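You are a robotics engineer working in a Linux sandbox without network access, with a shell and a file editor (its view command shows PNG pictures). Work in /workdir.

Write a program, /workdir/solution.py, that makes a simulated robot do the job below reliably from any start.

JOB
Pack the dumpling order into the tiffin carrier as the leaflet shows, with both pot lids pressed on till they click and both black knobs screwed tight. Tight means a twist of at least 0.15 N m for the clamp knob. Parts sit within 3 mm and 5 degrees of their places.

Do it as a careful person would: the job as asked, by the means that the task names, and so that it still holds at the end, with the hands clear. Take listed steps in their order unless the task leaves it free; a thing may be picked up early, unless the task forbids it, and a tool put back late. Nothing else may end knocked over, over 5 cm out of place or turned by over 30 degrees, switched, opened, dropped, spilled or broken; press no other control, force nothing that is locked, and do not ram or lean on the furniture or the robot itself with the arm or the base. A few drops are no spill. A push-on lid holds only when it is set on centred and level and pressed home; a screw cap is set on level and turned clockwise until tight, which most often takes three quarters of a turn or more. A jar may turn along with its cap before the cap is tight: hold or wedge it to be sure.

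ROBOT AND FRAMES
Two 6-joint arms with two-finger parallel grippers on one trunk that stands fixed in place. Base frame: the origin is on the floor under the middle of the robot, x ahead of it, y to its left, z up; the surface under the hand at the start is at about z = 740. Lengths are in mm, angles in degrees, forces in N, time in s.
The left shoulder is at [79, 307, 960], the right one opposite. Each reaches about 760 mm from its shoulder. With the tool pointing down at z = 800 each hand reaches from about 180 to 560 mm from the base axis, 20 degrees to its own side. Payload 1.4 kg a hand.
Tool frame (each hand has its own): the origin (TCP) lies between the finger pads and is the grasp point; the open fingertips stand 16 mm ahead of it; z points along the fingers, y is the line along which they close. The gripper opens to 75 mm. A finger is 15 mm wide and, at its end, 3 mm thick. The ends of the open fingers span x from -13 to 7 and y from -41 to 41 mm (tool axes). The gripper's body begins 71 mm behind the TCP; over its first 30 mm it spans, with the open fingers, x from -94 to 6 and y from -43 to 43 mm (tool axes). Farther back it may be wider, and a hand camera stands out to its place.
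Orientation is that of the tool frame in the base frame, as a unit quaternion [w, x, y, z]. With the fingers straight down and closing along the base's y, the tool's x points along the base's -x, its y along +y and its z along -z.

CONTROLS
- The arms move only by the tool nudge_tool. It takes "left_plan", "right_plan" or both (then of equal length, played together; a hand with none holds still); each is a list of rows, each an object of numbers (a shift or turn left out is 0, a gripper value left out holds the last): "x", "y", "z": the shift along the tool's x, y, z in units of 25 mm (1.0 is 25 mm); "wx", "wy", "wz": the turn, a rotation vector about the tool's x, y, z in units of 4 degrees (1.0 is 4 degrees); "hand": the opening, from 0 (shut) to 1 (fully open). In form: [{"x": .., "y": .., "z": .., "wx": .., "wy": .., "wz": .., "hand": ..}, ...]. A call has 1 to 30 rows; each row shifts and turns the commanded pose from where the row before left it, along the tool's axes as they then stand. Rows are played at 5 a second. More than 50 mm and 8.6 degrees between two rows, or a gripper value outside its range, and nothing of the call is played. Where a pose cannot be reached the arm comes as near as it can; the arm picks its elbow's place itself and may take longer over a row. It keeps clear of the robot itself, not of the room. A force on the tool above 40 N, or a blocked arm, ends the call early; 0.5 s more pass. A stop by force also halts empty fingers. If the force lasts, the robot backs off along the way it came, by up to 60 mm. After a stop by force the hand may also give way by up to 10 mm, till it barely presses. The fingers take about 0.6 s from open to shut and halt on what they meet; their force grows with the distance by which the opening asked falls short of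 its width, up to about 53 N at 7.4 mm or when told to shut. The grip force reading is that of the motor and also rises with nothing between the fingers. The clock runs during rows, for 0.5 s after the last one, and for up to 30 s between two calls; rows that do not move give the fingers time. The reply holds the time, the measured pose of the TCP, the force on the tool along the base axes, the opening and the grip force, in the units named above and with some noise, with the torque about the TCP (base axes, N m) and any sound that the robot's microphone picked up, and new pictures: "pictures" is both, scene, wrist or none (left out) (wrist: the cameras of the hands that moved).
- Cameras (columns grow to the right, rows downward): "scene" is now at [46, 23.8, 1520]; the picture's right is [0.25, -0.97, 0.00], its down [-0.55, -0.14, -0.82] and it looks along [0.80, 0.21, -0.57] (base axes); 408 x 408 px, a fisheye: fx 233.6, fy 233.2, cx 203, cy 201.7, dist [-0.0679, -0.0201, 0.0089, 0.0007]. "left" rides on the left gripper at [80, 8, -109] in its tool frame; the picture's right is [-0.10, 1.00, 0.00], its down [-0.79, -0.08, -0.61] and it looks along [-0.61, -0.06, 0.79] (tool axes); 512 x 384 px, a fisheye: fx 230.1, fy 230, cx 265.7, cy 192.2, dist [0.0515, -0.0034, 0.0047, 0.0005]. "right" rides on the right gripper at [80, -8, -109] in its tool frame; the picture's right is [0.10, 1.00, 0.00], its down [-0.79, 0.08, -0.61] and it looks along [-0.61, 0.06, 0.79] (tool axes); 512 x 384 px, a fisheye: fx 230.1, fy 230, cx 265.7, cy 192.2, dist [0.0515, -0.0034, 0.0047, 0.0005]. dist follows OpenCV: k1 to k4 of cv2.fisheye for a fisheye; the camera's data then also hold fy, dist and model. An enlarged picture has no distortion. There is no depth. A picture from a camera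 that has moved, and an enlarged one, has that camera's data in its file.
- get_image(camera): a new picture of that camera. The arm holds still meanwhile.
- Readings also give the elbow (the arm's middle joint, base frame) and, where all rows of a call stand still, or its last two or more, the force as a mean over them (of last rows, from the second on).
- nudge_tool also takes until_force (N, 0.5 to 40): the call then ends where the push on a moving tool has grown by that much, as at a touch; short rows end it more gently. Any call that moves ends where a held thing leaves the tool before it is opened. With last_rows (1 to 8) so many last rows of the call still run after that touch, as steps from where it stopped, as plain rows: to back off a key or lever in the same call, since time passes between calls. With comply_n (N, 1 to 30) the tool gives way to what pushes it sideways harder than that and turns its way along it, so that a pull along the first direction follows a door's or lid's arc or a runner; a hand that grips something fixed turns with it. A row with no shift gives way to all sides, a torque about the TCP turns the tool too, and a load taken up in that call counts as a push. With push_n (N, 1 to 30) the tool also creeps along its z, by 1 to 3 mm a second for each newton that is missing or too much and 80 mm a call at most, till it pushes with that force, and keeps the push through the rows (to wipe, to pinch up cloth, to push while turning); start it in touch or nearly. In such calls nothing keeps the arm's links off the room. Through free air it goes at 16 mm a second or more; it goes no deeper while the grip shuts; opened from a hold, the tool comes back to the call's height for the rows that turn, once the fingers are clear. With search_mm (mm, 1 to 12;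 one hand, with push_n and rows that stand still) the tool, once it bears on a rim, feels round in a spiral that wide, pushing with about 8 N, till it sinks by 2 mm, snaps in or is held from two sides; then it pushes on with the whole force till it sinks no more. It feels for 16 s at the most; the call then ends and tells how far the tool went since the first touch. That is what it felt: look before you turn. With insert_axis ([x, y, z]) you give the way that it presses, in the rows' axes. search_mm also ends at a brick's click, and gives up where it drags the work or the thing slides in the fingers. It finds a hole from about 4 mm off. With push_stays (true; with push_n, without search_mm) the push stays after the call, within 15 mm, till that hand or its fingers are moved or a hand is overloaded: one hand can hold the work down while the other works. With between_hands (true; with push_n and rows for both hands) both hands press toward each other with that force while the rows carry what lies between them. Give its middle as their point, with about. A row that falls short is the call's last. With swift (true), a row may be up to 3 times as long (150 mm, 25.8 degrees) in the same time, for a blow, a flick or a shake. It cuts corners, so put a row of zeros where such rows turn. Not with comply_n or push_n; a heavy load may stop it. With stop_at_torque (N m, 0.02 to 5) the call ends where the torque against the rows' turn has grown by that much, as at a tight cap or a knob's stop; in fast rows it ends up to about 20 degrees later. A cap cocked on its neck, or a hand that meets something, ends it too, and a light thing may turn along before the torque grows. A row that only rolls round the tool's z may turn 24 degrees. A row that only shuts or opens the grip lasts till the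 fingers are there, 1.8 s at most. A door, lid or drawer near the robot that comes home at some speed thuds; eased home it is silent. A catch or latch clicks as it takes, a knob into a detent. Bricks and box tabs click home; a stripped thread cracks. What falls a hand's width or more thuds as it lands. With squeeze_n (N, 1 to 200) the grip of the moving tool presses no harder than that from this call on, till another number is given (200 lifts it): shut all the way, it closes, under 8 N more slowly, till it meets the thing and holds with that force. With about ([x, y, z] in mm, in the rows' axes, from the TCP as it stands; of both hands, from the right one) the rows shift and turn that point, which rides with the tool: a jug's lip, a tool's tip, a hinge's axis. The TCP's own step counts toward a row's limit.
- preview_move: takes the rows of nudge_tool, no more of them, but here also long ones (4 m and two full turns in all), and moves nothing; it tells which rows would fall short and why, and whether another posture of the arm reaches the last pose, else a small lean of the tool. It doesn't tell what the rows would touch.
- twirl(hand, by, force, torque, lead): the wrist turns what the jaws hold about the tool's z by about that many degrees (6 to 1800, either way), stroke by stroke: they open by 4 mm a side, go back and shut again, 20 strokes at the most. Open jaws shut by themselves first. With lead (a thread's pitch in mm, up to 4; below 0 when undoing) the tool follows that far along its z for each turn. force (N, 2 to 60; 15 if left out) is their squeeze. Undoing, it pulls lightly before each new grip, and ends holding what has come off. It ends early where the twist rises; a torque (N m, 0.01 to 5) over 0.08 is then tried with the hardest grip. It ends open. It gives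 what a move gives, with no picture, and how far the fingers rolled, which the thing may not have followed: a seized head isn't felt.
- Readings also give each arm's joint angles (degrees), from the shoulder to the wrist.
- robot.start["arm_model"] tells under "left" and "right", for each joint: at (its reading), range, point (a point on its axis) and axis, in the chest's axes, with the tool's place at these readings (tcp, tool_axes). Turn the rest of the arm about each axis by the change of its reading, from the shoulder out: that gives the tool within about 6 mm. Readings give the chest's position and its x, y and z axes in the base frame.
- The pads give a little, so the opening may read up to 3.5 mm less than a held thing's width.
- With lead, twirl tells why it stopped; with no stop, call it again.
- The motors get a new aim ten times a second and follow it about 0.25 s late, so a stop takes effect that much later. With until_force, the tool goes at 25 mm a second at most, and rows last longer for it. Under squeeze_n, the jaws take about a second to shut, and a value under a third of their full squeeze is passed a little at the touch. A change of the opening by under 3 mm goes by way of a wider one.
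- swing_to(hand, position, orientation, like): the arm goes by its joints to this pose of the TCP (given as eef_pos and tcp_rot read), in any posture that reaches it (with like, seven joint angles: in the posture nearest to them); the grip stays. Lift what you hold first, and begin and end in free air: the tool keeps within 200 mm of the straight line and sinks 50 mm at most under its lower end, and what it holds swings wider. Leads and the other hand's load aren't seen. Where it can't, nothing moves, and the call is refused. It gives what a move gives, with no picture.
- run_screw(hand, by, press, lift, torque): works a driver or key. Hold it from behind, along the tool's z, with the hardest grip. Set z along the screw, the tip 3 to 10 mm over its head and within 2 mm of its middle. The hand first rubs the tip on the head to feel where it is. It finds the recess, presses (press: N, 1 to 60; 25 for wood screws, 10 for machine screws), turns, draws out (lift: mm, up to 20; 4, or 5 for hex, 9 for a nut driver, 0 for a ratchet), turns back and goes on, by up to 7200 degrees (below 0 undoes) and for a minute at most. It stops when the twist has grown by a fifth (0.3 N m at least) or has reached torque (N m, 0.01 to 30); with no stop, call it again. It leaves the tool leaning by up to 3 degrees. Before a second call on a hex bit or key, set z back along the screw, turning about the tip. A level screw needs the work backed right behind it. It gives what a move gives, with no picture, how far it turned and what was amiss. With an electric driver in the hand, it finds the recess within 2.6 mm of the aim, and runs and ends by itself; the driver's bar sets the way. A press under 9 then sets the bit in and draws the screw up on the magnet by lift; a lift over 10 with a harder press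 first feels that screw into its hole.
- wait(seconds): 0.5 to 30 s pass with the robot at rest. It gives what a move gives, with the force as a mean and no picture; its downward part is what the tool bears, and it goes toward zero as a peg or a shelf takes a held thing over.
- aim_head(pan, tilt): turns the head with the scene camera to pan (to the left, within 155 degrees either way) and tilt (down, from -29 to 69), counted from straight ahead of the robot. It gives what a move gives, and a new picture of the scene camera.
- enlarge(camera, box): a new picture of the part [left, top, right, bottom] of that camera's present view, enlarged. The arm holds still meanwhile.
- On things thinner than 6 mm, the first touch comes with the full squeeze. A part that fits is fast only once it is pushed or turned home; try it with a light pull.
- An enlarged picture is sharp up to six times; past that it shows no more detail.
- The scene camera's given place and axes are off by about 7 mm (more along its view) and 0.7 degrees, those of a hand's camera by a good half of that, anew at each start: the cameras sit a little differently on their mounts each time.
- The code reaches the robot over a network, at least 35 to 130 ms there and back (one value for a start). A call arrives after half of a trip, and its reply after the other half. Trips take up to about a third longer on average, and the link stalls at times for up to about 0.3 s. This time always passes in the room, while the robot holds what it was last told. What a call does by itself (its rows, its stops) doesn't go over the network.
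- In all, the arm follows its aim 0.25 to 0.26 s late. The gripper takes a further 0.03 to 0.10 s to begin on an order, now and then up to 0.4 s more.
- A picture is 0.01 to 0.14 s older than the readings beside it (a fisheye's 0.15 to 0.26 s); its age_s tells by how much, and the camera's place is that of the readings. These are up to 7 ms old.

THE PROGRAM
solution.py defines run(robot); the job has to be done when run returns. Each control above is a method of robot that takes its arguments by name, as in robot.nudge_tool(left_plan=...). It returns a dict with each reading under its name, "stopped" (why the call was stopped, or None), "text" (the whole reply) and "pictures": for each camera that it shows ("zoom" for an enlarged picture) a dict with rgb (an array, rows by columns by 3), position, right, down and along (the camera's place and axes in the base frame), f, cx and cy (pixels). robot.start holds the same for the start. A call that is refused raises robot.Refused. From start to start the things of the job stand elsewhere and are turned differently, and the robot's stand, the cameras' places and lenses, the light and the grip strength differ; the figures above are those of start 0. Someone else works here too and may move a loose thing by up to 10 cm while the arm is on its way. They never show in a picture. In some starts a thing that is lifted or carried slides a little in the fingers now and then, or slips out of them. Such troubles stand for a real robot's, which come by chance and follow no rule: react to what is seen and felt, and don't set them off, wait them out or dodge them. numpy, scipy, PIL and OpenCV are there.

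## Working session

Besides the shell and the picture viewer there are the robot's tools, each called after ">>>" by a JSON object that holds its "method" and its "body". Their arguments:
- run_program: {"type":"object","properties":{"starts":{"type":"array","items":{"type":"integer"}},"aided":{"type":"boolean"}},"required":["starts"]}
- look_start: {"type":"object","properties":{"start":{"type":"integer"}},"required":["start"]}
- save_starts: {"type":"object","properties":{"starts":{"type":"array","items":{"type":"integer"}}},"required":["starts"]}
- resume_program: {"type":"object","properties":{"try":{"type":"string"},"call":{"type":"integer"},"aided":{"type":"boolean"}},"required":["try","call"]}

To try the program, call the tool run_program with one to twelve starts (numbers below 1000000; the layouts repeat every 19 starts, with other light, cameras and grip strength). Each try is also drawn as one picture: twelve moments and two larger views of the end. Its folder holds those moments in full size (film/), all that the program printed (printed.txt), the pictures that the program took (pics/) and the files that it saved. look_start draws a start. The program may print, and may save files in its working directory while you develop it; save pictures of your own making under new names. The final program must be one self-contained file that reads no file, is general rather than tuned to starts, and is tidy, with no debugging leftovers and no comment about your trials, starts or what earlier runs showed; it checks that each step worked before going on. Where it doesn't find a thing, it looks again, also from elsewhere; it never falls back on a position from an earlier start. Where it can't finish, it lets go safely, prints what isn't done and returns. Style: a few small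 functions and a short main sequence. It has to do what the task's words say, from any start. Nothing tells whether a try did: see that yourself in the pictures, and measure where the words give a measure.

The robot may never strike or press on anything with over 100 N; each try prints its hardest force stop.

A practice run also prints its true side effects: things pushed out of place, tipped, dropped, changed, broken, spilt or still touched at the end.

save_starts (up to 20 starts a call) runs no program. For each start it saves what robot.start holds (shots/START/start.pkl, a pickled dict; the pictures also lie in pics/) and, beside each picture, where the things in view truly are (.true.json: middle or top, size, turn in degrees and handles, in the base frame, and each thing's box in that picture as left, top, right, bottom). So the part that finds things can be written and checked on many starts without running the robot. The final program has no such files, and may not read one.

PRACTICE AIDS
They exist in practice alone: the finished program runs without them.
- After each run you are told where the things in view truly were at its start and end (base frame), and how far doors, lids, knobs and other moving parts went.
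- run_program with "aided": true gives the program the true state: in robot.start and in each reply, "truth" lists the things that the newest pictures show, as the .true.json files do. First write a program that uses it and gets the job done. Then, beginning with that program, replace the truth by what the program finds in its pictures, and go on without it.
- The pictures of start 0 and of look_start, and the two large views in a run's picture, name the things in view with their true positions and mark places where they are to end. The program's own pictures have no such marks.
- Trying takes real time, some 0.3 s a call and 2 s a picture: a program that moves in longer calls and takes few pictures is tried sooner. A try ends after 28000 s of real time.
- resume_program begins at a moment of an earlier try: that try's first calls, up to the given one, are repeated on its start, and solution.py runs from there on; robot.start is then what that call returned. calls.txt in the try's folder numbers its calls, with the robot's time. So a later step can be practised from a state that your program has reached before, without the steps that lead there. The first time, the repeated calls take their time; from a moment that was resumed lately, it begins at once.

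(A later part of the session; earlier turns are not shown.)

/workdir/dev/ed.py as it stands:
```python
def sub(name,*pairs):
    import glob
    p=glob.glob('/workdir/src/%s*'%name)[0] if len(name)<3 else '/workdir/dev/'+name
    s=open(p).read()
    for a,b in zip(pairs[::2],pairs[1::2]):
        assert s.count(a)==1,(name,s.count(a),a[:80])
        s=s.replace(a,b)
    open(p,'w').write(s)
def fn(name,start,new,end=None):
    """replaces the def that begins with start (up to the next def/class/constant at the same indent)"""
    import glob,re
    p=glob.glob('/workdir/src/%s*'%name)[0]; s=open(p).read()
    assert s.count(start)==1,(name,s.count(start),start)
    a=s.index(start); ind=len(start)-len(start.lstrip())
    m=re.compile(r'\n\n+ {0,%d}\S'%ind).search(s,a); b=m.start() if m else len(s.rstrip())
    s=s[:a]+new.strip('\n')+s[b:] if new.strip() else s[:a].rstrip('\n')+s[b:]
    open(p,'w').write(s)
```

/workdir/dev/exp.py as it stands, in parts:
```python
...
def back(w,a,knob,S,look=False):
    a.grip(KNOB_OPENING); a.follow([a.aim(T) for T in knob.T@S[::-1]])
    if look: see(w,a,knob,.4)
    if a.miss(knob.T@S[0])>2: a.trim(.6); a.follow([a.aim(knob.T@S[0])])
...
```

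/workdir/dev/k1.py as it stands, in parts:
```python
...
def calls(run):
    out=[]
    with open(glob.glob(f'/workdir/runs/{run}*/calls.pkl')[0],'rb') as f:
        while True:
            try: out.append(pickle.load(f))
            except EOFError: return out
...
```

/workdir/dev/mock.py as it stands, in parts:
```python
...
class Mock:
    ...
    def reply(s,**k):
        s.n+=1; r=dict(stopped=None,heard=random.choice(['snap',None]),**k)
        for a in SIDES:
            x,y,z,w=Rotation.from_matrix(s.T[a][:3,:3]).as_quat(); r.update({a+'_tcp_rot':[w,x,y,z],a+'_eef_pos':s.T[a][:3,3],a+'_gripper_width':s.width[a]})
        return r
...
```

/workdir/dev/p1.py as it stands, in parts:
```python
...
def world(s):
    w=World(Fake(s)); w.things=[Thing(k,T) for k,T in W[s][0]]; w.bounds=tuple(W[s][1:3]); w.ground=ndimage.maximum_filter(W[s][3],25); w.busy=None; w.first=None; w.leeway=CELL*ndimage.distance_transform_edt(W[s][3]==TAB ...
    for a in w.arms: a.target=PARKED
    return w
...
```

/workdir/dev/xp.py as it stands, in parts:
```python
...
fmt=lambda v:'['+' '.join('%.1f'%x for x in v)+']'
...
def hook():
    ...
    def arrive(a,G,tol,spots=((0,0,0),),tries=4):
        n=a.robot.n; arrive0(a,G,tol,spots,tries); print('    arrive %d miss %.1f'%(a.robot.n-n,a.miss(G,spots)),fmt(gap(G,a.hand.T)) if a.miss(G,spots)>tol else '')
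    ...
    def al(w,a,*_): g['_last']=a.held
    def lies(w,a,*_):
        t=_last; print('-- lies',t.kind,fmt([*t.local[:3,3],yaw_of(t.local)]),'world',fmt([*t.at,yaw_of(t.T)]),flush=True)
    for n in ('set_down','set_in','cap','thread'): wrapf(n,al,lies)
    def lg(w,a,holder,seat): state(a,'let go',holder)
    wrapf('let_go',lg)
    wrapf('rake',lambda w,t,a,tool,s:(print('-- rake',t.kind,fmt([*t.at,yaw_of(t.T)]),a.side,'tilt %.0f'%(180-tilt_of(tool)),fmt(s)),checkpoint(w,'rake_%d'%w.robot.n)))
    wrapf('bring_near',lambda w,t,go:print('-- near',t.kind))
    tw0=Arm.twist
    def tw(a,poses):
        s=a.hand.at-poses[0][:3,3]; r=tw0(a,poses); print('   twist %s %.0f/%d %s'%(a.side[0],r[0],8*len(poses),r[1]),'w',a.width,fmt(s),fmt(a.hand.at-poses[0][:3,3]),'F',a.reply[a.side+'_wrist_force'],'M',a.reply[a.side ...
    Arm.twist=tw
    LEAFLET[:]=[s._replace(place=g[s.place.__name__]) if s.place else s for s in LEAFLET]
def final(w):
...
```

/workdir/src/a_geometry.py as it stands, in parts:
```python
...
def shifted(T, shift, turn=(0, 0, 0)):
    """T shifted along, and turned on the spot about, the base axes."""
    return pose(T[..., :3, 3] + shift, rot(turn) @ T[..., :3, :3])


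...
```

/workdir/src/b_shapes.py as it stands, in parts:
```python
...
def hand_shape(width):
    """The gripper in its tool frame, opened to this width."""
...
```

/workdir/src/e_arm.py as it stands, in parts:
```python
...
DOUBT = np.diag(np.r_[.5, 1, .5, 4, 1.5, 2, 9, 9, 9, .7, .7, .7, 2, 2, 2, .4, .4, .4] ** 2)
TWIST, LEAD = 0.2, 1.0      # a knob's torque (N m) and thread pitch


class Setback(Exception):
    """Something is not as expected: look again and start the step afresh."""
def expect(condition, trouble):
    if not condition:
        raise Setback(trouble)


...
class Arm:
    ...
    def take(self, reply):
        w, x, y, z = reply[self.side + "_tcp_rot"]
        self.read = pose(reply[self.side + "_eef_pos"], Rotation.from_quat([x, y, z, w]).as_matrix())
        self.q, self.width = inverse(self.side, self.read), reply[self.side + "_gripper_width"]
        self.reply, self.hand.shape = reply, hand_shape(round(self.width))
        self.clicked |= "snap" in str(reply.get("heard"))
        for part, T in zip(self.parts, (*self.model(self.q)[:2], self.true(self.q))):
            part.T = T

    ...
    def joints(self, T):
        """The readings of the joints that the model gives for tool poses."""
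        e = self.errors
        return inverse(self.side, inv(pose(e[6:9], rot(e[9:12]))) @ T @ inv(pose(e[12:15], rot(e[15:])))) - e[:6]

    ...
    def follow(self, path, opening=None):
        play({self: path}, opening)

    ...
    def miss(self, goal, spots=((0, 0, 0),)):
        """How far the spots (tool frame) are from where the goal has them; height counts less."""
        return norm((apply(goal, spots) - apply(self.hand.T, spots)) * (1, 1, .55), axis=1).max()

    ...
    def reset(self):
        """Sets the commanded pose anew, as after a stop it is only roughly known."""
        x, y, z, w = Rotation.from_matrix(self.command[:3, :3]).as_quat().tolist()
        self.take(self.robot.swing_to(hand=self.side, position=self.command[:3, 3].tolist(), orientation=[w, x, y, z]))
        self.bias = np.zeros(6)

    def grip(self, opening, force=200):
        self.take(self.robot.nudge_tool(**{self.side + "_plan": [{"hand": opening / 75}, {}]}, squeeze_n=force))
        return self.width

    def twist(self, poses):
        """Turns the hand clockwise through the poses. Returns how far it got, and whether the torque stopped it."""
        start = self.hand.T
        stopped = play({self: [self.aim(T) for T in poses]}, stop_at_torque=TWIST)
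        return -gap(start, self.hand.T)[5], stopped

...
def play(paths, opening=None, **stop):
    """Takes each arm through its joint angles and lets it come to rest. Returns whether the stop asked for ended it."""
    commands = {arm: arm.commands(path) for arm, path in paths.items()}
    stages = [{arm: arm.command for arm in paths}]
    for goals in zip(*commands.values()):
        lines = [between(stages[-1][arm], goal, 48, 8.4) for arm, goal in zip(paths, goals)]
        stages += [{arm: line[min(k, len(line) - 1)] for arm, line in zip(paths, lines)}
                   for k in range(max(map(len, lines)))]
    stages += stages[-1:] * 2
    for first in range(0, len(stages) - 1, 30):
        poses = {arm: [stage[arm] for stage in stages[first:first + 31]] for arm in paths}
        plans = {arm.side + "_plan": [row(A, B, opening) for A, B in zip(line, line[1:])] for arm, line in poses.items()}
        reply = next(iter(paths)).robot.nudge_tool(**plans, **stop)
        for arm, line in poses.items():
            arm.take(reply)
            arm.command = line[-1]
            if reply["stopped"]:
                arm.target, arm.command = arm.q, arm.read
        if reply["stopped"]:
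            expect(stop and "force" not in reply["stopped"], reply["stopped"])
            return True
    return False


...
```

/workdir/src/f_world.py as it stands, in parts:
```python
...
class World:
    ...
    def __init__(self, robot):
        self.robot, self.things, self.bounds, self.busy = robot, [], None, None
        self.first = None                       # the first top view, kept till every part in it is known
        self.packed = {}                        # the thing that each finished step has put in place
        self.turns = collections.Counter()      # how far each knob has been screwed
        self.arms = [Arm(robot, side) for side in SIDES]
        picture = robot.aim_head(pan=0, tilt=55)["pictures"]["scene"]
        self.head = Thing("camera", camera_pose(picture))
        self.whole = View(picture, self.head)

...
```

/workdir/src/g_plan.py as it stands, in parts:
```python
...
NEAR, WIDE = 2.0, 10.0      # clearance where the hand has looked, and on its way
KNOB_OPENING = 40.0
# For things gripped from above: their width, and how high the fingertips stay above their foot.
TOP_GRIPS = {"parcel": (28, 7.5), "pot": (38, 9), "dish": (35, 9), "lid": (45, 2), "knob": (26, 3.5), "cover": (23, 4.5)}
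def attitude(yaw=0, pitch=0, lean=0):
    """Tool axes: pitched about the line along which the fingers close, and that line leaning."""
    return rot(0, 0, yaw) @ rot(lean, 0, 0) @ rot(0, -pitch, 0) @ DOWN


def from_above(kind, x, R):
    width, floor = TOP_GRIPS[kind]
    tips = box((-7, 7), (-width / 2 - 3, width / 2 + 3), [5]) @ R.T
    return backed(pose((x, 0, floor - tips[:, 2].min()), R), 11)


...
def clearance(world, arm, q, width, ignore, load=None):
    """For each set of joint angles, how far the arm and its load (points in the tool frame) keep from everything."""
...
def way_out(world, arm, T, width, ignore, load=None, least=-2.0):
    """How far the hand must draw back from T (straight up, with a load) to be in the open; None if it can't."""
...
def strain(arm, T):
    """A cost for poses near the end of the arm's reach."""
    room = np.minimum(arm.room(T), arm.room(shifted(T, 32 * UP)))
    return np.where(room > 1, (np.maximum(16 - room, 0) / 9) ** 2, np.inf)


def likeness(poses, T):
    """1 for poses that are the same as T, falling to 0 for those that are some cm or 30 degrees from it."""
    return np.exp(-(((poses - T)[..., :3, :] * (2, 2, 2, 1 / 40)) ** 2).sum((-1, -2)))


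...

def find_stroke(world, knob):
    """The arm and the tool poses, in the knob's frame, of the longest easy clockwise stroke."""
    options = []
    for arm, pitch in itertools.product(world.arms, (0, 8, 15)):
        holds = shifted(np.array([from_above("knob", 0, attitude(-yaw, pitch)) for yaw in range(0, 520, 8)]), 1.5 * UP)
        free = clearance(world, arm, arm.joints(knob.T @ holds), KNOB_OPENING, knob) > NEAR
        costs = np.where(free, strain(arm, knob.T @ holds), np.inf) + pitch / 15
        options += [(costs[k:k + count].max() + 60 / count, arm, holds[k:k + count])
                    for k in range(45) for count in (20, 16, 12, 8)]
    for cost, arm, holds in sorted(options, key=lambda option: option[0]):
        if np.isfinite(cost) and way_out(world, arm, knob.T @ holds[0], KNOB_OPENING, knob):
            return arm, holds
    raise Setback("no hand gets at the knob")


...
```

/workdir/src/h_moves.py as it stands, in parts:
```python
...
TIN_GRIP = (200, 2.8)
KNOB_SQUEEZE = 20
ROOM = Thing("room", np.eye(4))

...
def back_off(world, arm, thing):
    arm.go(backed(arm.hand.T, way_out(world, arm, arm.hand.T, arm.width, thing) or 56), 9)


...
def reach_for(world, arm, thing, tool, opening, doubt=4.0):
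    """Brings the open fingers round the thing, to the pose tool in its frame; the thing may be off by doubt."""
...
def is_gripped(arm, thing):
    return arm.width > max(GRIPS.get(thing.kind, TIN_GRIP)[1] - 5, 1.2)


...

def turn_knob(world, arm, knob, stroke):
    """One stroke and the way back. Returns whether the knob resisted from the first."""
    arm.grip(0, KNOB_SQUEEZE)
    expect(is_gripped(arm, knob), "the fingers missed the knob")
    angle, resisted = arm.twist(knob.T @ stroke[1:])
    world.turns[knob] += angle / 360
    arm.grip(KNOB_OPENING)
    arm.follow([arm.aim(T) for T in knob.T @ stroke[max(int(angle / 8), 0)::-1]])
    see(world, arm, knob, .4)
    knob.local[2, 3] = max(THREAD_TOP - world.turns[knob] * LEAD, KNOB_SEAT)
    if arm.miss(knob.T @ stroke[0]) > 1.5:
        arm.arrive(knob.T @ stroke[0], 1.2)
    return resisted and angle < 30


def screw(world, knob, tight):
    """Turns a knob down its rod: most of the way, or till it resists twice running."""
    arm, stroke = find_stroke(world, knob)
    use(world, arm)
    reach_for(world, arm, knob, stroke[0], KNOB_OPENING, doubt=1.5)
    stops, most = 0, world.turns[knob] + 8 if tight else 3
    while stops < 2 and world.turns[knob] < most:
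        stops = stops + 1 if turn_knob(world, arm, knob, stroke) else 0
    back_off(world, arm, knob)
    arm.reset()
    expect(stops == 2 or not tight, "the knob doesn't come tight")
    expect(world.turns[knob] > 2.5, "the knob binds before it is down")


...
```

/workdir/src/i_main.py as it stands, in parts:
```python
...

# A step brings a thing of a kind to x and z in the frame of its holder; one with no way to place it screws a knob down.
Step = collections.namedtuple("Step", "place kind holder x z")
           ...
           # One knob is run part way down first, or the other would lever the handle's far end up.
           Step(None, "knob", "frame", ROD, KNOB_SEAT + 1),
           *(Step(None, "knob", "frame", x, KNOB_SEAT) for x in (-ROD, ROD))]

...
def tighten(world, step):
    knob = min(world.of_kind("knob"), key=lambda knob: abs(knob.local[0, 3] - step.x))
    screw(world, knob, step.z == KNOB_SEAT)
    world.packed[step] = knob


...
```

```bash
cd /workdir/runs/031_start30; cut -c1-190 log.txt
```

```text
[875] reach_for_see 0.68 l [0.4 0.8 0.1 -0.2 0.6 0.4] | knob 0.62 [-0.0 -0.0 0.9 0.0 -0.0 -0.0]
    arrive 1 miss 0.8 
[877] reach_for_see 0.68 l [-0.1 -0.2 -0.2 0.2 -0.1 0.1] | knob 0.67 [-0.0 0.0 -0.3 -0.0 -0.0 0.0]
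stroke 0 [-0.06, -0.04, 0.05] [2.1 3.4 -4.4] (([413.0, 97.0, 887.0], -109.0, 0), ([412.0, 0.0, 891.0], -91.0, 0), 8) t=1413 06:58:20
[884] back_see 0.63 l [-1.1 -2.4 -0.2 0.1 -0.1 -0.1] | knob 0.73 [0.0 0.0 -0.2 -0.0 0.0 -0.0]
stroke 1 [-0.04, 0.03, 0.03] [0.8 -0.0 1.4] (([413.0, 97.0, 887.0], 100.0, 0), ([412.0, 0.0, 891.0], -91.0, 0), 8) t=1428 06:58:45
stroke 2 [0.06, 0.11, 0.07] [0.6 -0.9 -0.4] (([413.0, 97.0, 886.0], -50.0, 0), ([412.0, 1.0, 891.0], -91.0, 0), 8) t=1441 06:59:08
stroke 5 [0.04, 0.16, -0.03] [0.9 -0.4 2.2] (([413.0, 97.0, 885.0], -141.0, 0), ([412.0, 1.0, 891.0], -91.0, 0), 8) t=1482 07:00:10
stroke 6 [-0.01, 0.05, -0.01] [0.7 0.2 0.4] (([413.0, 97.0, 884.0], 69.0, 0), ([412.0, 1.0, 891.0], -91.0, 0), 8) t=1496 07:00:32
stroke 7 [-0.07, -0.12, 0.01] [0.8 -0.8 0.9] (([413.0, 97.0, 884.0], -81.0, 0), ([412.0, 1.0, 891.0], -91.0, 0), 8) t=1510 07:00:54
[925] reach_for_see 0.63 r [0.5 0.3 0.2 0.4 0.1 -0.4] | knob 0.60 [0.0 0.0 1.4 -0.0 -0.0 0.0]
    arrive 1 miss 0.8 
[927] reach_for_see 0.59 r [-0.2 0.2 -0.1 0.1 0.1 -0.0] | knob 0.59 [-0.0 0.0 0.0 -0.0 -0.0 0.0]
    arrive 1 miss 0.5 
stroke 0 [0.12, 0.05, 0.02] [1.6 -0.5 -2.9] (([411.0, -95.0, 887.0], -41.0, 0), ([412.0, 1.0, 891.0], -91.0, 0), 11) t=1544 07:01:37
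[935] back_see 0.68 r [-1.2 1.8 -0.5 -0.0 0.1 0.1] | knob 0.43 [-0.0 0.0 -0.0 -0.0 -0.0 0.0]
stroke 1 [0.03, 0.01, -0.02] [1.0 -0.9 1.7] (([411.0, -95.0, 887.0], 168.0, 0), ([412.0, 1.0, 891.0], -91.0, 0), 11) t=1559 07:02:05
stroke 2 [0.11, 0.06, 0.0] [-0.9 -0.4 2.1] (([411.0, -95.0, 886.0], 19.0, 0), ([412.0, 0.0, 891.0], -91.0, 0), 11) t=1573 07:02:29
stroke 8 [0.02, -0.03, 0.0] [0.5 -1.1 0.5] (([412.0, -95.0, 884.0], -162.0, 0), ([413.0, 0.0, 891.0], -91.0, 0), 11) t=1653 07:04:47
stroke 9 [0.14, 0.01, 0.02] [1.1 -0.4 0.1] (([412.0, -95.0, 883.0], 49.0, 0), ([413.0, 0.0, 891.0], -91.0, 0), 11) t=1666 07:05:11
stroke 10 [-0.14, -0.02, 0.01] [0.3 -0.5 0.1] (([412.0, -95.0, 883.0], -101.0, 0), ([413.0, 0.0, 891.0], -91.0, 0), 11) t=1680 07:05:35
[986] back_see 0.72 r [-0.7 0.7 -0.0 -0.1 -0.3 -0.0] | knob 0.71 [-0.0 0.0 -0.1 -0.0 -0.0 0.0]
force 20 [-0.8 -0.0 -0.1] 16.2 [-0.14, 0.06, -0.02]
    1 yaw -71 [-0.04, 0.04, 0.01] [0.6, 0.1, 0.4] (([412.0, -95.0, 883.0], -133.0, 0), ([413.0, 0.0, 891.0], -91.0, 0), 11)
    5 yaw -102 [-0.07, 0.11, -0.02] [-0.3, -0.9, 0.1] (([412.0, -95.0, 883.0], -164.0, 0), ([413.0, 0.0, 891.0], -91.0, 0), 11)
    9 yaw -134 [0.03, -0.04, 0.02] [-0.4, -0.9, -0.1] (([412.0, -95.0, 883.0], 164.0, 0), ([413.0, 0.0, 891.0], -91.0, 0), 11)
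    13 yaw -167 [0.07, 0.04, 0.04] [-0.2, 0.0, 0.4] (([412.0, -95.0, 882.0], 132.0, 0), ([413.0, 0.0, 891.0], -91.0, 0), 11)
    17 yaw 170 [-0.11, 0.09, 0.01] [1.2, 0.9, 1.2] (([412.0, -95.0, 882.0], 108.0, 0), ([413.0, 0.0, 891.0], -91.0, 0), 11)
force 20 [-0.0 -0.6 0.2] 16.5 [-0.07, 0.06, -0.01]
    1 yaw -70 [0.11, -0.13, 0.0] [-1.0, -0.9, 0.5] (([412.0, -95.0, 882.0], 77.0, 0), ([413.0, 0.0, 891.0], -91.0, 0), 11)
    5 yaw -103 [-0.07, -0.15, 0.02] [-1.9, 0.1, -0.1] (([412.0, -95.0, 882.0], 45.0, 0), ([413.0, 0.0, 891.0], -91.0, 0), 11)
    9 yaw -134 [0.05, 0.17, 0.03] [-0.5, 0.9, -0.5] (([412.0, -95.0, 882.0], 14.0, 0), ([413.0, 0.0, 891.0], -91.0, 0), 11)
    13 yaw -166 [0.06, 0.14, 0.02] [2.8, 0.4, 0.7] (([412.0, -95.0, 882.0], -18.0, 0), ([413.0, 0.0, 891.0], -91.0, 0), 11)
    17 yaw 169 [0.21, 0.02, 0.01] [0.1, 0.3, 0.0] (([412.0, -95.0, 882.0], -42.0, 0), ([413.0, 0.0, 891.0], -91.0, 0), 11)
force 20 [0.3 -1.1 1.3] 16.8 [-0.09, 0.05, -0.01]
    1 yaw -71 [0.04, -0.03, -0.03] [-0.6, -0.8, 1.3] (([412.0, -95.0, 882.0], -75.0, 0), ([413.0, 0.0, 891.0], -91.0, 0), 11)
    5 yaw -103 [0.03, -0.05, 0.01] [-0.2, -0.7, -0.2] (([412.0, -95.0, 882.0], -106.0, 0), ([413.0, 0.0, 891.0], -91.0, 0), 11)
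    9 yaw -135 [0.03, -0.05, -0.02] [0.0, -0.4, 0.1] (([412.0, -95.0, 882.0], -137.0, 0), ([413.0, 0.0, 891.0], -91.0, 0), 11)
    13 yaw -166 [0.05, -0.02, 0.0] [0.7, -0.6, -0.1] (([412.0, -95.0, 882.0], -168.0, 0), ([413.0, 0.0, 891.0], -91.0, 0), 11)
    17 yaw 169 [0.13, 0.04, 0.02] [1.5, 0.5, 0.0] (([412.0, -95.0, 882.0], 168.0, 0), ([413.0, 0.0, 891.0], -91.0, 0), 11)
force 20 [0.0 -1.1 -0.5] 15.9 [0.08, -0.02, -0.03]
    1 yaw -70 [0.03, -0.08, 0.02] [0.5, -1.4, -0.6] (([412.0, -95.0, 881.0], 137.0, 0), ([413.0, 0.0, 891.0], -91.0, 0), 11)
    5 yaw -102 [-0.05, 0.13, -0.01] [-0.1, -1.3, -0.6] (([412.0, -95.0, 881.0], 106.0, 0), ([412.0, 0.0, 891.0], -91.0, 0), 11)
    9 yaw -134 [0.06, 0.19, 0.0] [0.1, 0.9, -0.9] (([412.0, -95.0, 881.0], 75.0, 0), ([412.0, 0.0, 891.0], -90.0, 1), 11)
    13 yaw -166 [0.06, -0.01, 0.03] [0.1, 0.5, -0.3] (([412.0, -95.0, 881.0], 43.0, 0), ([412.0, 0.0, 892.0], -90.0, 1), 11)
    17 yaw 170 [0.03, 0.04, 0.04] [1.0, -0.4, 0.4] (([412.0, -95.0, 881.0], 19.0, 0), ([412.0, 0.0, 892.0], -90.0, 1), 11)
force 20 [-0.5 -0.6 0.7] 15.9 [-0.03, -0.01, -0.01]
    1 yaw -70 [-0.09, 0.11, 0.04] [-0.1, -0.8, 1.1] (([412.0, -95.0, 881.0], -10.0, 0), ([412.0, 0.0, 892.0], -90.0, 1), 11)
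    5 yaw -101 [-0.06, -0.02, 0.16] [0.6, -0.8, -0.1] (([412.0, -95.0, 881.0], -37.0, 0), ([412.0, 0.0, 892.0], -90.0, 1), 11)
    9 yaw -133 [0.12, 0.12, 0.19] [-0.9, -1.3, 0.8] (([412.0, -95.0, 881.0], -38.0, 0), ([412.0, 0.0, 892.0], -90.0, 1), 11)
    13 yaw -165 [0.07, -0.01, 0.18] [1.5, 0.3, 0.6] (([412.0, -95.0, 881.0], -39.0, 0), ([412.0, 0.0, 892.0], -90.0, 1), 11)
    17 yaw 170 [0.1, -0.06, 0.14] [-0.9, -0.1, -0.6] (([412.0, -95.0, 881.0], -39.0, 0), ([412.0, 0.0, 892.0], -90.0, 1), 11)
force 20 [-0.2 -1.3 1.9] 16.9 [-0.03, -0.03, -0.01]
    1 yaw -70 [-0.06, 0.1, 0.07] [-1.5, 0.7, 0.2] (([412.0, -95.0, 881.0], -48.0, 0), ([412.0, 0.0, 892.0], -90.0, 1), 11)
    5 yaw -102 [-0.01, -0.12, 0.03] [-1.6, 0.3, -0.3] (([412.0, -95.0, 881.0], -49.0, 0), ([412.0, 0.0, 892.0], -90.0, 1), 11)
    9 yaw -134 [-0.04, -0.09, 0.05] [-0.5, -0.3, -0.2] (([412.0, -95.0, 881.0], -50.0, 0), ([412.0, 0.0, 892.0], -90.0, 1), 11)
    13 yaw -166 [0.06, 0.08, 0.02] [-0.4, 0.0, -0.3] (([412.0, -95.0, 881.0], -50.0, 0), ([412.0, 0.0, 892.0], -90.0, 1), 11)
    17 yaw 170 [0.11, 0.01, 0.11] [0.5, 0.4, 0.5] (([412.0, -95.0, 881.0], -51.0, 0), ([412.0, 0.0, 892.0], -90.0, 1), 11)
force 20 [0.2 -1.4 0.9] 16.7 [-0.09, 0.07, -0.05]
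    1 yaw -70 [-0.02, 0.02, 0.09] [-1.8, 0.2, 0.5] (([412.0, -95.0, 881.0], -51.0, 0), ([412.0, 0.0, 892.0], -90.0, 1), 11)
    5 yaw -101 [-0.02, -0.12, 0.08] [-1.2, -1.2, -0.3] (([412.0, -95.0, 881.0], -51.0, 0), ([412.0, 0.0, 892.0], -90.0, 1), 11)
    9 yaw -134 [0.01, 0.07, 0.11] [-0.3, -0.9, -1.3] (([411.0, -95.0, 881.0], -52.0, 0), ([412.0, 0.0, 892.0], -90.0, 1), 11)
    13 yaw -166 [0.05, 0.01, 0.03] [0.1, -0.1, 0.6] (([411.0, -95.0, 881.0], -52.0, 0), ([412.0, 0.0, 892.0], -90.0, 1), 11)
    17 yaw 171 [0.05, -0.02, 0.07] [-0.1, 0.5, 0.4] (([411.0, -95.0, 881.0], -52.0, 0), ([412.0, 0.0, 892.0], -90.0, 1), 11)
force 10 [-0.1 -1.0 0.8] 7.9 [0.03, -0.02, -0.02]
    1 yaw -70 [0.01, 0.01, 0.03] [-1.6, -1.4, -0.3] (([411.0, -95.0, 881.0], -52.0, 0), ([412.0, 0.0, 892.0], -90.0, 1), 11)
    5 yaw -102 [-0.01, 0.02, 0.04] [-0.4, -0.1, 0.9] (([411.0, -95.0, 881.0], -53.0, 0), ([412.0, 0.0, 892.0], -90.0, 1), 11)
force 35 [-0.7 -0.4 0.7] 31.9 [-0.05, 0.02, 0.02]
    1 yaw -68 [0.07, 0.17, 0.26] [0.1, -1.1, 0.5] (([411.0, -95.0, 881.0], -63.0, 0), ([412.0, 0.0, 892.0], -90.0, 1), 11)
    5 yaw -101 [-0.08, -0.07, 0.17] [-0.9, 0.0, -0.8] (([411.0, -95.0, 881.0], -69.0, 0), ([412.0, 0.0, 892.0], -90.0, 1), 11)
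force 53 [-0.5 -0.8 -0.4] 56.1 [-0.1, -0.03, 0.03]
    1 yaw -67 [0.21, -0.18, 0.62] [-2.4, -1.4, 0.3] (([409.0, -95.0, 881.0], -93.0, 0), ([412.0, 0.0, 892.0], -91.0, 1), 11)
    5 yaw -97 [0.3, -0.12, 0.72] [-5.2, -2.1, -0.2] (([401.0, -92.0, 882.0], -121.0, 1), ([411.0, 3.0, 892.0], -95.0, 2), 11)
   twist r 153/152 False w 0.0 [3.9 4.2 4.2] [-5.4 -15.9 -2.4] F [1.0, 0.6, 0.2] M [0.03, 0.0, 0.02] t=1874
    (([398.0, -93.0, 881.0], -157.0, 1), ([405.0, 2.0, 892.0], -94.0, 1), 11)
   twist r 152/152 False w 0.0 [2.9 -9.4 2.7] [-2.7 -11.3 -0.8] F [0.1, -1.0, -0.1] M [-0.03, 0.01, 0.03] t=1888
    (([398.0, -93.0, 881.0], -158.0, 1), ([405.0, 2.0, 892.0], -94.0, 1), 11)
```

```bash
cd /workdir/dev; cat > k7.py <<'E'
from load import *
for d in sorted(glob.glob('/workdir/runs/02[1-9]_*/calls.pkl')):
    run=d.split('/')[-2]; cs=calls(run); out=[]
    for s in SIDES:
        m=np.array([r[s+'_torque'][2] for n,name,k,r,_ in cs if name=='nudge_tool' and s+'_plan' in k and len(k[s+'_plan'])>3 and r[s+'_eef_pos'][2]>850 and abs(r[s+'_tcp_rot'][0])+abs(r[s+'_tcp_rot'][3])<.15 and r[s+'_gripper_force']<2])
        if len(m)>8: out.append('%s n%d sd %.3f max %.2f'%(s[0],len(m),m.std(),abs(m).max()))
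    if out: print(run,*out)
E
python3 k7.py | awk '!s[substr($1,5)]++'
```

```text
026_start0 l n15 sd 0.014 max 0.03 r n20 sd 0.020 max 0.04
027_start21 l n30 sd 0.020 max 0.07 r n45 sd 0.018 max 0.05
029_start22 l n19 sd 0.025 max 0.06
029_start24 l n30 sd 0.020 max 0.05 r n34 sd 0.020 max 0.04
029_start25 l n34 sd 0.017 max 0.04 r n44 sd 0.024 max 0.06
029_start30 l n33 sd 0.022 max 0.05 r n63 sd 0.023 max 0.06
```

```bash
cd /workdir/dev; cat > /tmp/e3.py <<'E'
import sys; sys.path.insert(0,'/workdir/dev')
from ed import *
fn('e','    def twist(self, poses)','')
sub('e','TWIST, LEAD = 0.2, 1.0      # a knob\'s torque (N m) and thread pitch\n','',
'expect(stop and "force" not in reply["stopped"], reply["stopped"])','expect(stop and "torque" in reply["stopped"], reply["stopped"])',
'''        self.reply, self.hand.shape = reply, hand_shape(round(self.width))
''','''        self.twist, self.hand.shape = reply[self.side + "_torque"][2], hand_shape(round(self.width))
''')
sub('f','''        self.turns = collections.Counter()      # how far each knob has been screwed
''','''        self.turns = collections.Counter()      # how far each knob has been screwed
        self.snug = set()                       # the knobs that have begun to resist
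''')
fn('g','def find_stroke(','''def find_stroke(world, knob):
    """The arm and its poses on the knob, a STEP apart, for the longest easy clockwise stroke."""
    options = []
    for arm, pitch in itertools.product(world.arms, (0, 8, 15)):
        holds = shifted(np.array([from_above("knob", 0, attitude(-yaw, pitch)) for yaw in range(0, 520, STEP)]), 2.5 * UP)
        free = clearance(world, arm, arm.joints(knob.T @ holds), KNOB_OPENING, knob) > NEAR
        costs = np.where(free, strain(arm, knob.T @ holds), np.inf) + pitch / 15
        options += [(costs[k:k + count].max() + 120 / count, arm, holds[k:k + count])
                    for k in range(0, 360 // STEP, 2) for count in (39, 31, 23, 15)]
    for cost, arm, holds in sorted(options, key=lambda option: option[0]):
        if np.isfinite(cost) and way_out(world, arm, knob.T @ holds[0], KNOB_OPENING, knob):
            return arm, holds
    raise Setback("no hand gets at the knob")
''')
sub('g','KNOB_OPENING = 40.0\n','KNOB_OPENING, STEP = 40.0, 4    # how wide the fingers go round a knob, and the finest turn they give it\n')
fn('h','def turn_knob(','''def turn_knob(world, arm, knob, poses):
    """Gives the knob one stroke, step by step from where it resists, and goes back. Returns whether it is tight."""
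    arm.grip(0)
    expect(is_gripped(arm, knob), "the fingers missed the knob")
    resists = knob in world.snug or play({arm: [arm.aim(T) for T in poses[2::2]]}, stop_at_torque=SNUG)
    done = likeness(poses, arm.hand.T).argmax()
    while resists and arm.twist < TIGHT and done + 1 < len(poses):
        done += 1
        arm.follow([arm.aim(poses[done])])
    tight = arm.twist >= TIGHT and arm.miss(poses[done]) < 5
    world.turns[knob] += done * STEP / 360
    if resists and world.turns[knob] > THREAD_TURNS - 1.5:
        world.snug.add(knob)
    arm.grip(KNOB_OPENING)
    arm.follow([arm.aim(T) for T in poses[:done + 1:2][::-1]])
    return tight
''')
fn('h','def screw(','''def screw(world, knob, turns):
    """Turns a knob down its rod till it is tight or has had so many turns in all. Returns whether it is tight."""
    arm, stroke = find_stroke(world, knob)
    use(world, arm)
    reach_for(world, arm, knob, stroke[0], KNOB_OPENING, doubt=1.5)
    while not (tight := turn_knob(world, arm, knob, knob.T @ stroke)) and world.turns[knob] < turns:
        see(world, arm, knob, .4)
        knob.local[2, 3] = KNOB_SEAT + max(THREAD_TURNS - 1 - world.turns[knob], 0)
        if arm.miss(knob.T @ stroke[0]) > 1.3:
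            arm.arrive(knob.T @ stroke[0], 1.3, tries=3)
    back_off(world, arm, knob)
    arm.reset()
    expect(world.turns[knob] > THREAD_TURNS - 2.5, "the knob binds before it is down")
    return tight
''')
sub('h','KNOB_SQUEEZE = 20\n','''SNUG, TIGHT = 0.2, 0.3      # a knob's twist (N m); tight leaves room for the error of the reading
THREAD_TURNS = 6            # about so many turns, of 1 mm each, bring a knob down
''')
sub('i','''# A step brings a thing of a kind to x and z in the frame of its holder; one with no way to place it screws a knob down.''',
'''# A step brings a thing of a kind to x and z in the frame of its holder; one with no way to place it turns a knob.''',
'''           Step(None, "knob", "frame", ROD, KNOB_SEAT + 1),
           *(Step(None, "knob", "frame", x, KNOB_SEAT) for x in (-ROD, ROD))]''',
'''           # The knob that was tightened first is tried again at the end.
           *(Step(None, "knob", "frame", x, KNOB_SEAT + up) for x, up in ((ROD, 2), (-ROD, 0), (ROD, 0), (-ROD, -1)))]''',
'''    screw(world, knob, step.z == KNOB_SEAT)
''','''    if step.z > KNOB_SEAT:
        screw(world, knob, THREAD_TURNS + KNOB_SEAT - step.z)
    else:
        expect(screw(world, knob, world.turns[knob] + THREAD_TURNS + 2), "the knob doesn't come tight")
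''')
s=open('xp.py').read(); a=s.index('    tw0=Arm.twist'); b=s.index('    LEAFLET[:]')
s=s[:a]+'''    tk0=g['turn_knob']
    def tk(w,a,k,poses):
        n=w.robot.n; s=a.hand.at-poses[0][:3,3]; r=tk0(w,a,k,poses); print('   stroke',a.side[0],len(poses),fmt(s),'turns %.2f'%w.turns[k],r,'calls',w.robot.n-n,'M',a.twists[n-w.robot.n:-2][-6:],'t=%.0f'%w.robot.t); return r
    g['turn_knob']=tk
    t0=Arm.take
    def take(a,r): t0(a,r); a.reply=r; a.twists=getattr(a,'twists',[])[-60:]+[a.twist]
    Arm.take=take
'''+s[b:]
open('xp.py','w').write(s)
E
python3 /tmp/e3.py; grep -n "reply" ../src/[f-i]*; cat mock.py | head -80; grep -n "^== step 7\|\[460\]" -A0 ../runs/029_start30/log.txt; awk '/== step 7/{c++} c==1' ../runs/029_start30/log.txt | head -20 | cut -c1-200
```

```text
"""whole sequence on an ideal robot, with the looks stubbed; random setbacks with a seed"""
from load import *
import load as L,random,traceback
W=pickle.load(open('/workdir/dev/worlds.pkl','rb'))
SLACK*=0
class Mock:
    class Refused(Exception): pass
    def __init__(s,k):
        s.start=pickle.load(open(f'/workdir/shots/{k}/start.pkl','rb')); s.n=0; s.rows=0; s.width={a:75 for a in SIDES}; s.tw=0
        def rd(a): w,x,y,z=s.start[a+'_tcp_rot']; return pose(s.start[a+'_eef_pos'],Rotation.from_quat([x,y,z,w]).as_matrix())
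        s.T={a:rd(a) for a in SIDES}
    def aim_head(s,**k): return s.start
    def reply(s,**k):
        s.n+=1; r=dict(stopped=None,heard=random.choice(['snap',None]),**k)
        for a in SIDES:
            x,y,z,w=Rotation.from_matrix(s.T[a][:3,:3]).as_quat(); r.update({a+'_tcp_rot':[w,x,y,z],a+'_eef_pos':s.T[a][:3,3],a+'_gripper_width':s.width[a]})
        return r
    def nudge_tool(s,**k):
        json.dumps(k)
        for a in SIDES:
            for ro in k.get(a+'_plan',[]):
                d=np.array([25*ro.get(c,0) for c in 'xyz']); t=np.array([4.*ro.get('w'+c,0) for c in 'xyz']); s.rows+=1
                assert norm(d)<=50 and norm(t)<=8.6 and 0<=ro.get('hand',0)<=1 and len(k[a+'_plan'])<=30
                s.T[a]=s.T[a]@pose(d,rot(t))
                if 'hand' in ro:
                    s.width[a]=ro['hand']*75
                    if ro['hand']==0 and 'squeeze_n' in k:
                        p=s.w.arms[a=='right'].hand.at[None]; t=min(s.w.things,key=lambda t:t.distance(p)[0])
                        s.width[a]=5.8 if t.kind=='frame' else GRIPS.get(t.kind,TIN_GRIP)[1]
        return s.reply()
    def swing_to(s,**k): json.dumps(k); return s.reply()
    def twirl(s,**k):
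        json.dumps(k); key=s.T[k['hand']][1,3]>0; s.kn=getattr(s,'kn',{}); left=s.kn.get(key,1620); d=min(left,k['by']); s.kn[key]=left-d
        r=s.reply(**{'fingers rolled':d}); r['stopped']=None if d==k['by'] else 'torque'
        return r
def sim(arg):
    k,p=arg; random.seed(k); R=Mock(k); w=R.w=World(R); w.things=[Thing(kd,T) for kd,T in W[k][0]]; w.bounds=tuple(W[k][1:3]); w.ground=ndimage.maximum_filter(W[k][3],25); w.leeway=CELL*ndimage.distance_transform_edt(W[k][3]==TABLE)-6
    out=[]; L.print=lambda *a:out.append(' '.join(map(str,a))[9:]); gone=[]
    def look(w,a,free={},close=(),reach=6.):
        R.n+=1+len(close)+bool(close); v=(.1,100) if random.random()<p else (.8,100); return collections.defaultdict(lambda:v)
    f0=World.__dict__.get('f0',World.forget); World.f0=f0
    def forget(w,t): gone.append(t); f0(w,t)
    def survey(w): R.n+=10; w.things+=[Thing(t.kind,flat(*t.at[:2],TABLE,yaw_of(t.T))) for t in gone]; gone[:]=[]
    World.look,World.survey,World.forget=look,survey,forget; t0=time.time()
    try:
        play({arm: sweep(arm.q, PARKED, 5) for arm in w.arms}); work(w); clear_hands(w)
    except Exception: out.append(traceback.format_exc()[-700:])
    print('s%d'%k,'calls',R.n,'rows',R.rows,'open',len(open_steps(w)),'%.0fs'%(time.time()-t0),out,flush=True)
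if __name__=='__main__':
    multiprocessing.Pool(2).map(sim,[(int(s),float(sys.argv[1])) for s in sys.argv[2:] or range(19)],1)
243:== step 7 parcel 0.0 [453] t=758
--
249:Setback [460] the hand can't get to the parcel ['pack', 'pick_up', 'reach_for']
--
251:== step 7 parcel 0.0 [475] t=782
== step 7 parcel 0.0 [453] t=758
-- pick parcel [578.7 547.3 740.0 164.5] left cost 3.4 tilt 20 [17.8 -0.0 24.9]
[455] reach_for_see 0.68 l [-2.5 1.9 2.0 0.3 0.3 -0.1] | parcel 0.78 [1.8 1.6 -0.0 0.0 0.0 0.1]
    arrive 1 miss 0.9 
[457] reach_for_see 0.69 l [0.4 -1.4 0.4 0.1 -0.1 -0.2] | parcel 0.72 [-0.1 0.4 -0.0 0.0 0.0 -0.6]
    arrive 2 miss 4.0 [-2.5 -1.3 -5.2 -0.2 0.4 0.2]
Setback [460] the hand can't get to the parcel ['pack', 'pick_up', 'reach_for']
[475] survey 19 {}
```

```bash
cd /workdir/dev; python3 - <<'E'
from ed import *
s=open('mock.py').read(); a=s.index('    def twirl'); b=s.index('def sim')
s=s[:a]+s[b:]
s=s.replace("a+'_gripper_width':s.width[a]})","a+'_gripper_width':s.width[a],a+'_torque':[0,0,.4*(s.width[a]==25.7 and s.kt(a)>5.8)]})")
s=s.replace("    def nudge_tool","    def kt(s,a): return max([v for k,v in s.w.turns.items() if (k.at[1]>0)==(a=='left')]+[0])\n    def nudge_tool")
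s=s.replace("        return s.reply()\n    def swing","        r=s.reply()\n        if 'stop_at_torque' in k and s.kt('left' if 'left_plan' in k else 'right')>5.3: r['stopped']='torque'\n        return r\n    def swing")
open('mock.py','w').write(s)
E
cd ../runs; grep -B7 -A4 "^Setback" 029_start24/log.txt | cut -c1-210; echo; grep -B9 -A3 -m1 "^Setback" 029_start22/log.txt | cut -c1-210
```

```text
[18] attempt_get_ready 0.71 l [-1.2 -1.7 -0.8 -0.1 0.4 -0.6]
[20] attempt_get_ready 0.70 l [0.4 0.1 0.8 0.2 -0.2 0.5]
[27] attempt_get_ready 0.78 r [-3.5 -0.8 -0.3 -0.2 0.4 0.1]
[29] attempt_get_ready 0.78 r [0.6 -0.2 -0.1 0.8 -0.6 -0.2]
-- pick parcel [400.3 58.3 740.0 15.7] left cost 0.0 tilt 0 [0.0 0.0 23.5]
   follow_up parcel [402.4 55.3 740.0] -> [402.4 55.3 740.0]
[34] reach_for_see 0.67 l [-0.6 3.5 -2.8 0.0 -0.2 -0.1] | parcel 0.09 [2.1 -3.0 -0.0 0.0 0.0 -1.2] LOW parcel 0.09/69
Setback [34] the parcel is not where it was ['pick_up', 'reach_for', 'see']
[48] survey 19 {} new parcel [456.3 69.0 740.0 14.9] gone parcel [402.4 55.3 740.0]
-- pick parcel [397.7 -32.2 740.0 60.7] left cost 0.0 tilt 0 [0.0 0.0 23.5]
[50] reach_for_see 0.69 l [0.0 -0.5 -2.7 0.3 -0.5 0.3] | parcel 0.85 [-0.5 -0.0 0.0 -0.0 0.0 -0.8] LOW dish 0.12/81
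    arrive 1 miss 0.7 
--
[126] reach_for_see 0.70 r [-0.8 -0.9 -0.1 0.1 0.4 -0.0] | parcel 0.89 [1.1 0.2 0.0 0.0 -0.0 -0.2]
    arrive 1 miss 0.4 
[128] reach_for_see 0.69 r [-0.1 0.4 -0.1 -0.1 0.0 0.0] | parcel 0.91 [0.1 0.1 0.0 0.0 -0.0 0.5] LOW knob 0.23/48
[132] pick_up_check_held 0.68 r [-1.1 0.3 -0.6 -0.0 0.2 0.2] | pads 0.86 [-0.6 0.7 -0.8 -0.1 20.9 0.3] LOW pot 0.03/38 LOW knob 0.19/48
   width 24.5
[135] set_down_check_held 0.63 r [-0.7 -0.6 -0.4 -0.3 0.2 -0.1] | pads 0.83 [-0.5 0.7 -0.8 -0.1 20.7 0.2] LOW handle 0.07/93
   [136] stopped: stopped in row 6 (right hand): the held thing left the tool; the commanded pose is now the measured one
Setback [136] stopped in row 6 (right hand): the held thing left the tool; the commanded pose is now the ['arrive', 'follow', 'play']
[151] survey 19 {} new parcel [524.5 -373.8 740.0 41.9]
== draw [544.8 26.8 740.0 89.2] -> [370.0 0.0]
[153] reach_for_see 0.68 l [-0.6 1.1 -0.0 0.1 0.4 0.2] | frame 0.81 [-0.3 0.6 0.0 -0.0 0.0 0.2]
    arrive 1 miss 1.2 
--
    arrive 4 miss 0.4 
[701] align_check_held 0.62 r [-0.1 0.4 0.1 0.0 0.0 -0.0] | pads 0.54 [-7.8 0.5 4.9 -0.2 4.0 -0.0]
    let go [702] hand [358.6 63.2 870.0] F [-0.4, -0.4, 4.5] M [0.06, 0.07, -0.01] w 43.9 [56.5 1.8 28.5] tilt 1.2
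[708] reach_for_see 0.58 l [1.2 1.5 -3.1 -0.3 -0.5 0.1] | lid 0.44 [3.0 3.4 -0.0 -0.0 0.0 -0.0]
    arrive 1 miss 1.2 
[710] reach_for_see 0.59 l [0.1 0.1 0.6 0.0 0.1 0.1] | lid 0.45 [-0.8 0.2 0.0 -0.0 0.0 0.0]
    arrive 2 miss 2.1 [0.2 -0.0 3.7 0.0 -0.3 -0.2]
Setback [717] the lid doesn't click ['pack', 'cap']
[731] survey 19 {}
== step 13 lid 55.0 [731] t=1190
-- pick lid [360.6 58.4 839.0 -74.4] left cost 0.0 tilt 0 [0.0 0.0 18.0]
[733] reach_for_see 0.51 l [0.2 0.7 1.0 -0.1 0.1 -0.1] | lid 0.44 [-1.0 -1.5 -0.0 0.0 -0.0 -0.0] LOW lid 0.04/39
--
-- pick handle [502.8 146.0 740.0 59.5] left cost 0.1 tilt 16 [0.0 1.1 39.8]
[808] reach_for_see 0.61 l [1.2 0.4 1.7 -0.5 -0.5 0.3] | handle 0.77 [1.5 -0.9 0.0 0.0 0.0 -0.0]
    arrive 1 miss 1.3 
[810] reach_for_see 0.57 l [0.2 0.1 0.1 -0.0 -0.1 0.0] | handle 0.75 [-0.2 -0.2 -0.0 0.0 0.0 -0.0]
[814] pick_up_check_held 0.65 l [-0.8 1.6 -0.6 0.1 -0.0 -0.3] | pads 0.80 [2.0 -0.9 -1.9 -1.1 0.3 -0.4] LOW blue tin 0.23/38
   width 14.4
   [815] stopped: stopped in row 7 (left hand): the held thing left the tool; the commanded pose is now the measured one
Setback [815] stopped in row 7 (left hand): the held thing left the tool; the commanded pose is now the  ['travel', 'follow', 'play']
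[831] survey 19 {} new handle [495.5 143.1 740.0 56.1]
== step 15 handle 0 [831] t=1325
-- pick handle [495.5 143.1 740.0 56.1] left cost 0.1 tilt 16 [0.0 1.1 39.8]
[834] reach_for_see 0.77 l [0.5 -0.0 -1.7 -0.4 0.2 -0.2] | handle 0.78 [1.4 0.8 0.0 0.0 -0.0 -0.3]

-- lies knob [404.6 -169.0 740.0 -15.0] world [404.6 -169.0 740.0 -15.0]
== draw [608.8 114.6 740.0 83.0] -> [410.0 0.0]
[142] reach_for_see 0.57 l [-0.4 0.4 -1.3 0.0 0.1 0.1] | frame 0.72 [-2.4 -2.4 -0.0 0.0 -0.0 0.0] LOW pot 0.18/73 LOW dish 0.14/36
    arrive 1 miss 0.8 
[144] reach_for_see 0.55 l [0.1 -0.1 0.1 0.0 0.0 0.0] | frame 0.73 [0.2 -0.1 0.0 -0.0 -0.0 0.0] LOW pot 0.23/77 LOW pot 0.24/72 LOW dish 0.13/38
[147] reach_for_see 0.75 r [-1.6 0.8 0.7 -0.1 0.4 0.1] | frame 0.84 [0.9 0.8 0.0 0.0 0.0 -0.1]
    arrive 4 miss 1.7 [1.4 0.7 1.1 0.3 -0.2 0.1]
[152] reach_for_see 0.77 r [-0.0 0.2 0.2 -0.1 0.1 -0.1] | frame 0.86 [-0.1 0.1 -0.0 0.0 -0.0 -0.0]
    arrive 2 miss 4.4 [-1.3 -2.1 -6.5 -0.4 0.7 -0.1]
Setback [155] the hand can't get to the frame ['fetch_frame', 'draw_frame', 'reach_for']
[171] survey 19 {}
== draw [607.2 112.7 740.0 82.9] -> [410.0 0.0]
[173] reach_for_see 0.58 l [-0.1 -0.4 0.1 0.1 -0.0 0.1] | frame 0.74 [-0.4 -1.1 -0.0 0.0 -0.0 0.2] LOW pot 0.19/73
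```

```bash
cd /workdir/dev; export OMP_NUM_THREADS=1 OPENBLAS_NUM_THREADS=1; python3 mock.py 0 6 11 0 16 2>&1 | cut -c1-600
```

```text
s11 calls 803 rows 3960 open 4 34s ['the fingers missed the knob', 'the fingers missed the knob', 'the fingers missed the knob', 'the fingers missed the knob', 'the fingers missed the knob', 'the fingers missed the knob', 'the fingers missed the knob', 'the fingers missed the knob', 'the fingers missed the knob', 'the fingers missed the knob']
s6 calls 803 rows 4126 open 4 58s ['the fingers missed the knob', 'the fingers missed the knob', 'the fingers missed the knob', 'the fingers missed the knob', 'the fingers missed the knob', 'the fingers missed the knob', 'the fingers missed the knob', 'the fingers missed the knob', 'the fingers missed the knob', 'the fingers missed the knob']
s0 calls 803 rows 4010 open 4 65s ['the fingers missed the knob', 'the fingers missed the knob', 'the fingers missed the knob', 'the fingers missed the knob', 'the fingers missed the knob', 'the fingers missed the knob', 'the fingers missed the knob', 'the fingers missed the knob', 'the fingers missed the knob', 'the fingers missed the knob']
s16 calls 850 rows 4238 open 4 52s ['no free path for the left hand', 'the fingers missed the knob', 'the fingers missed the knob', 'the fingers missed the knob', 'the fingers missed the knob', 'the fingers missed the knob', 'the fingers missed the knob', 'the fingers missed the knob', 'the fingers missed the knob', 'the fingers missed the knob', 'the fingers missed the knob']
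```

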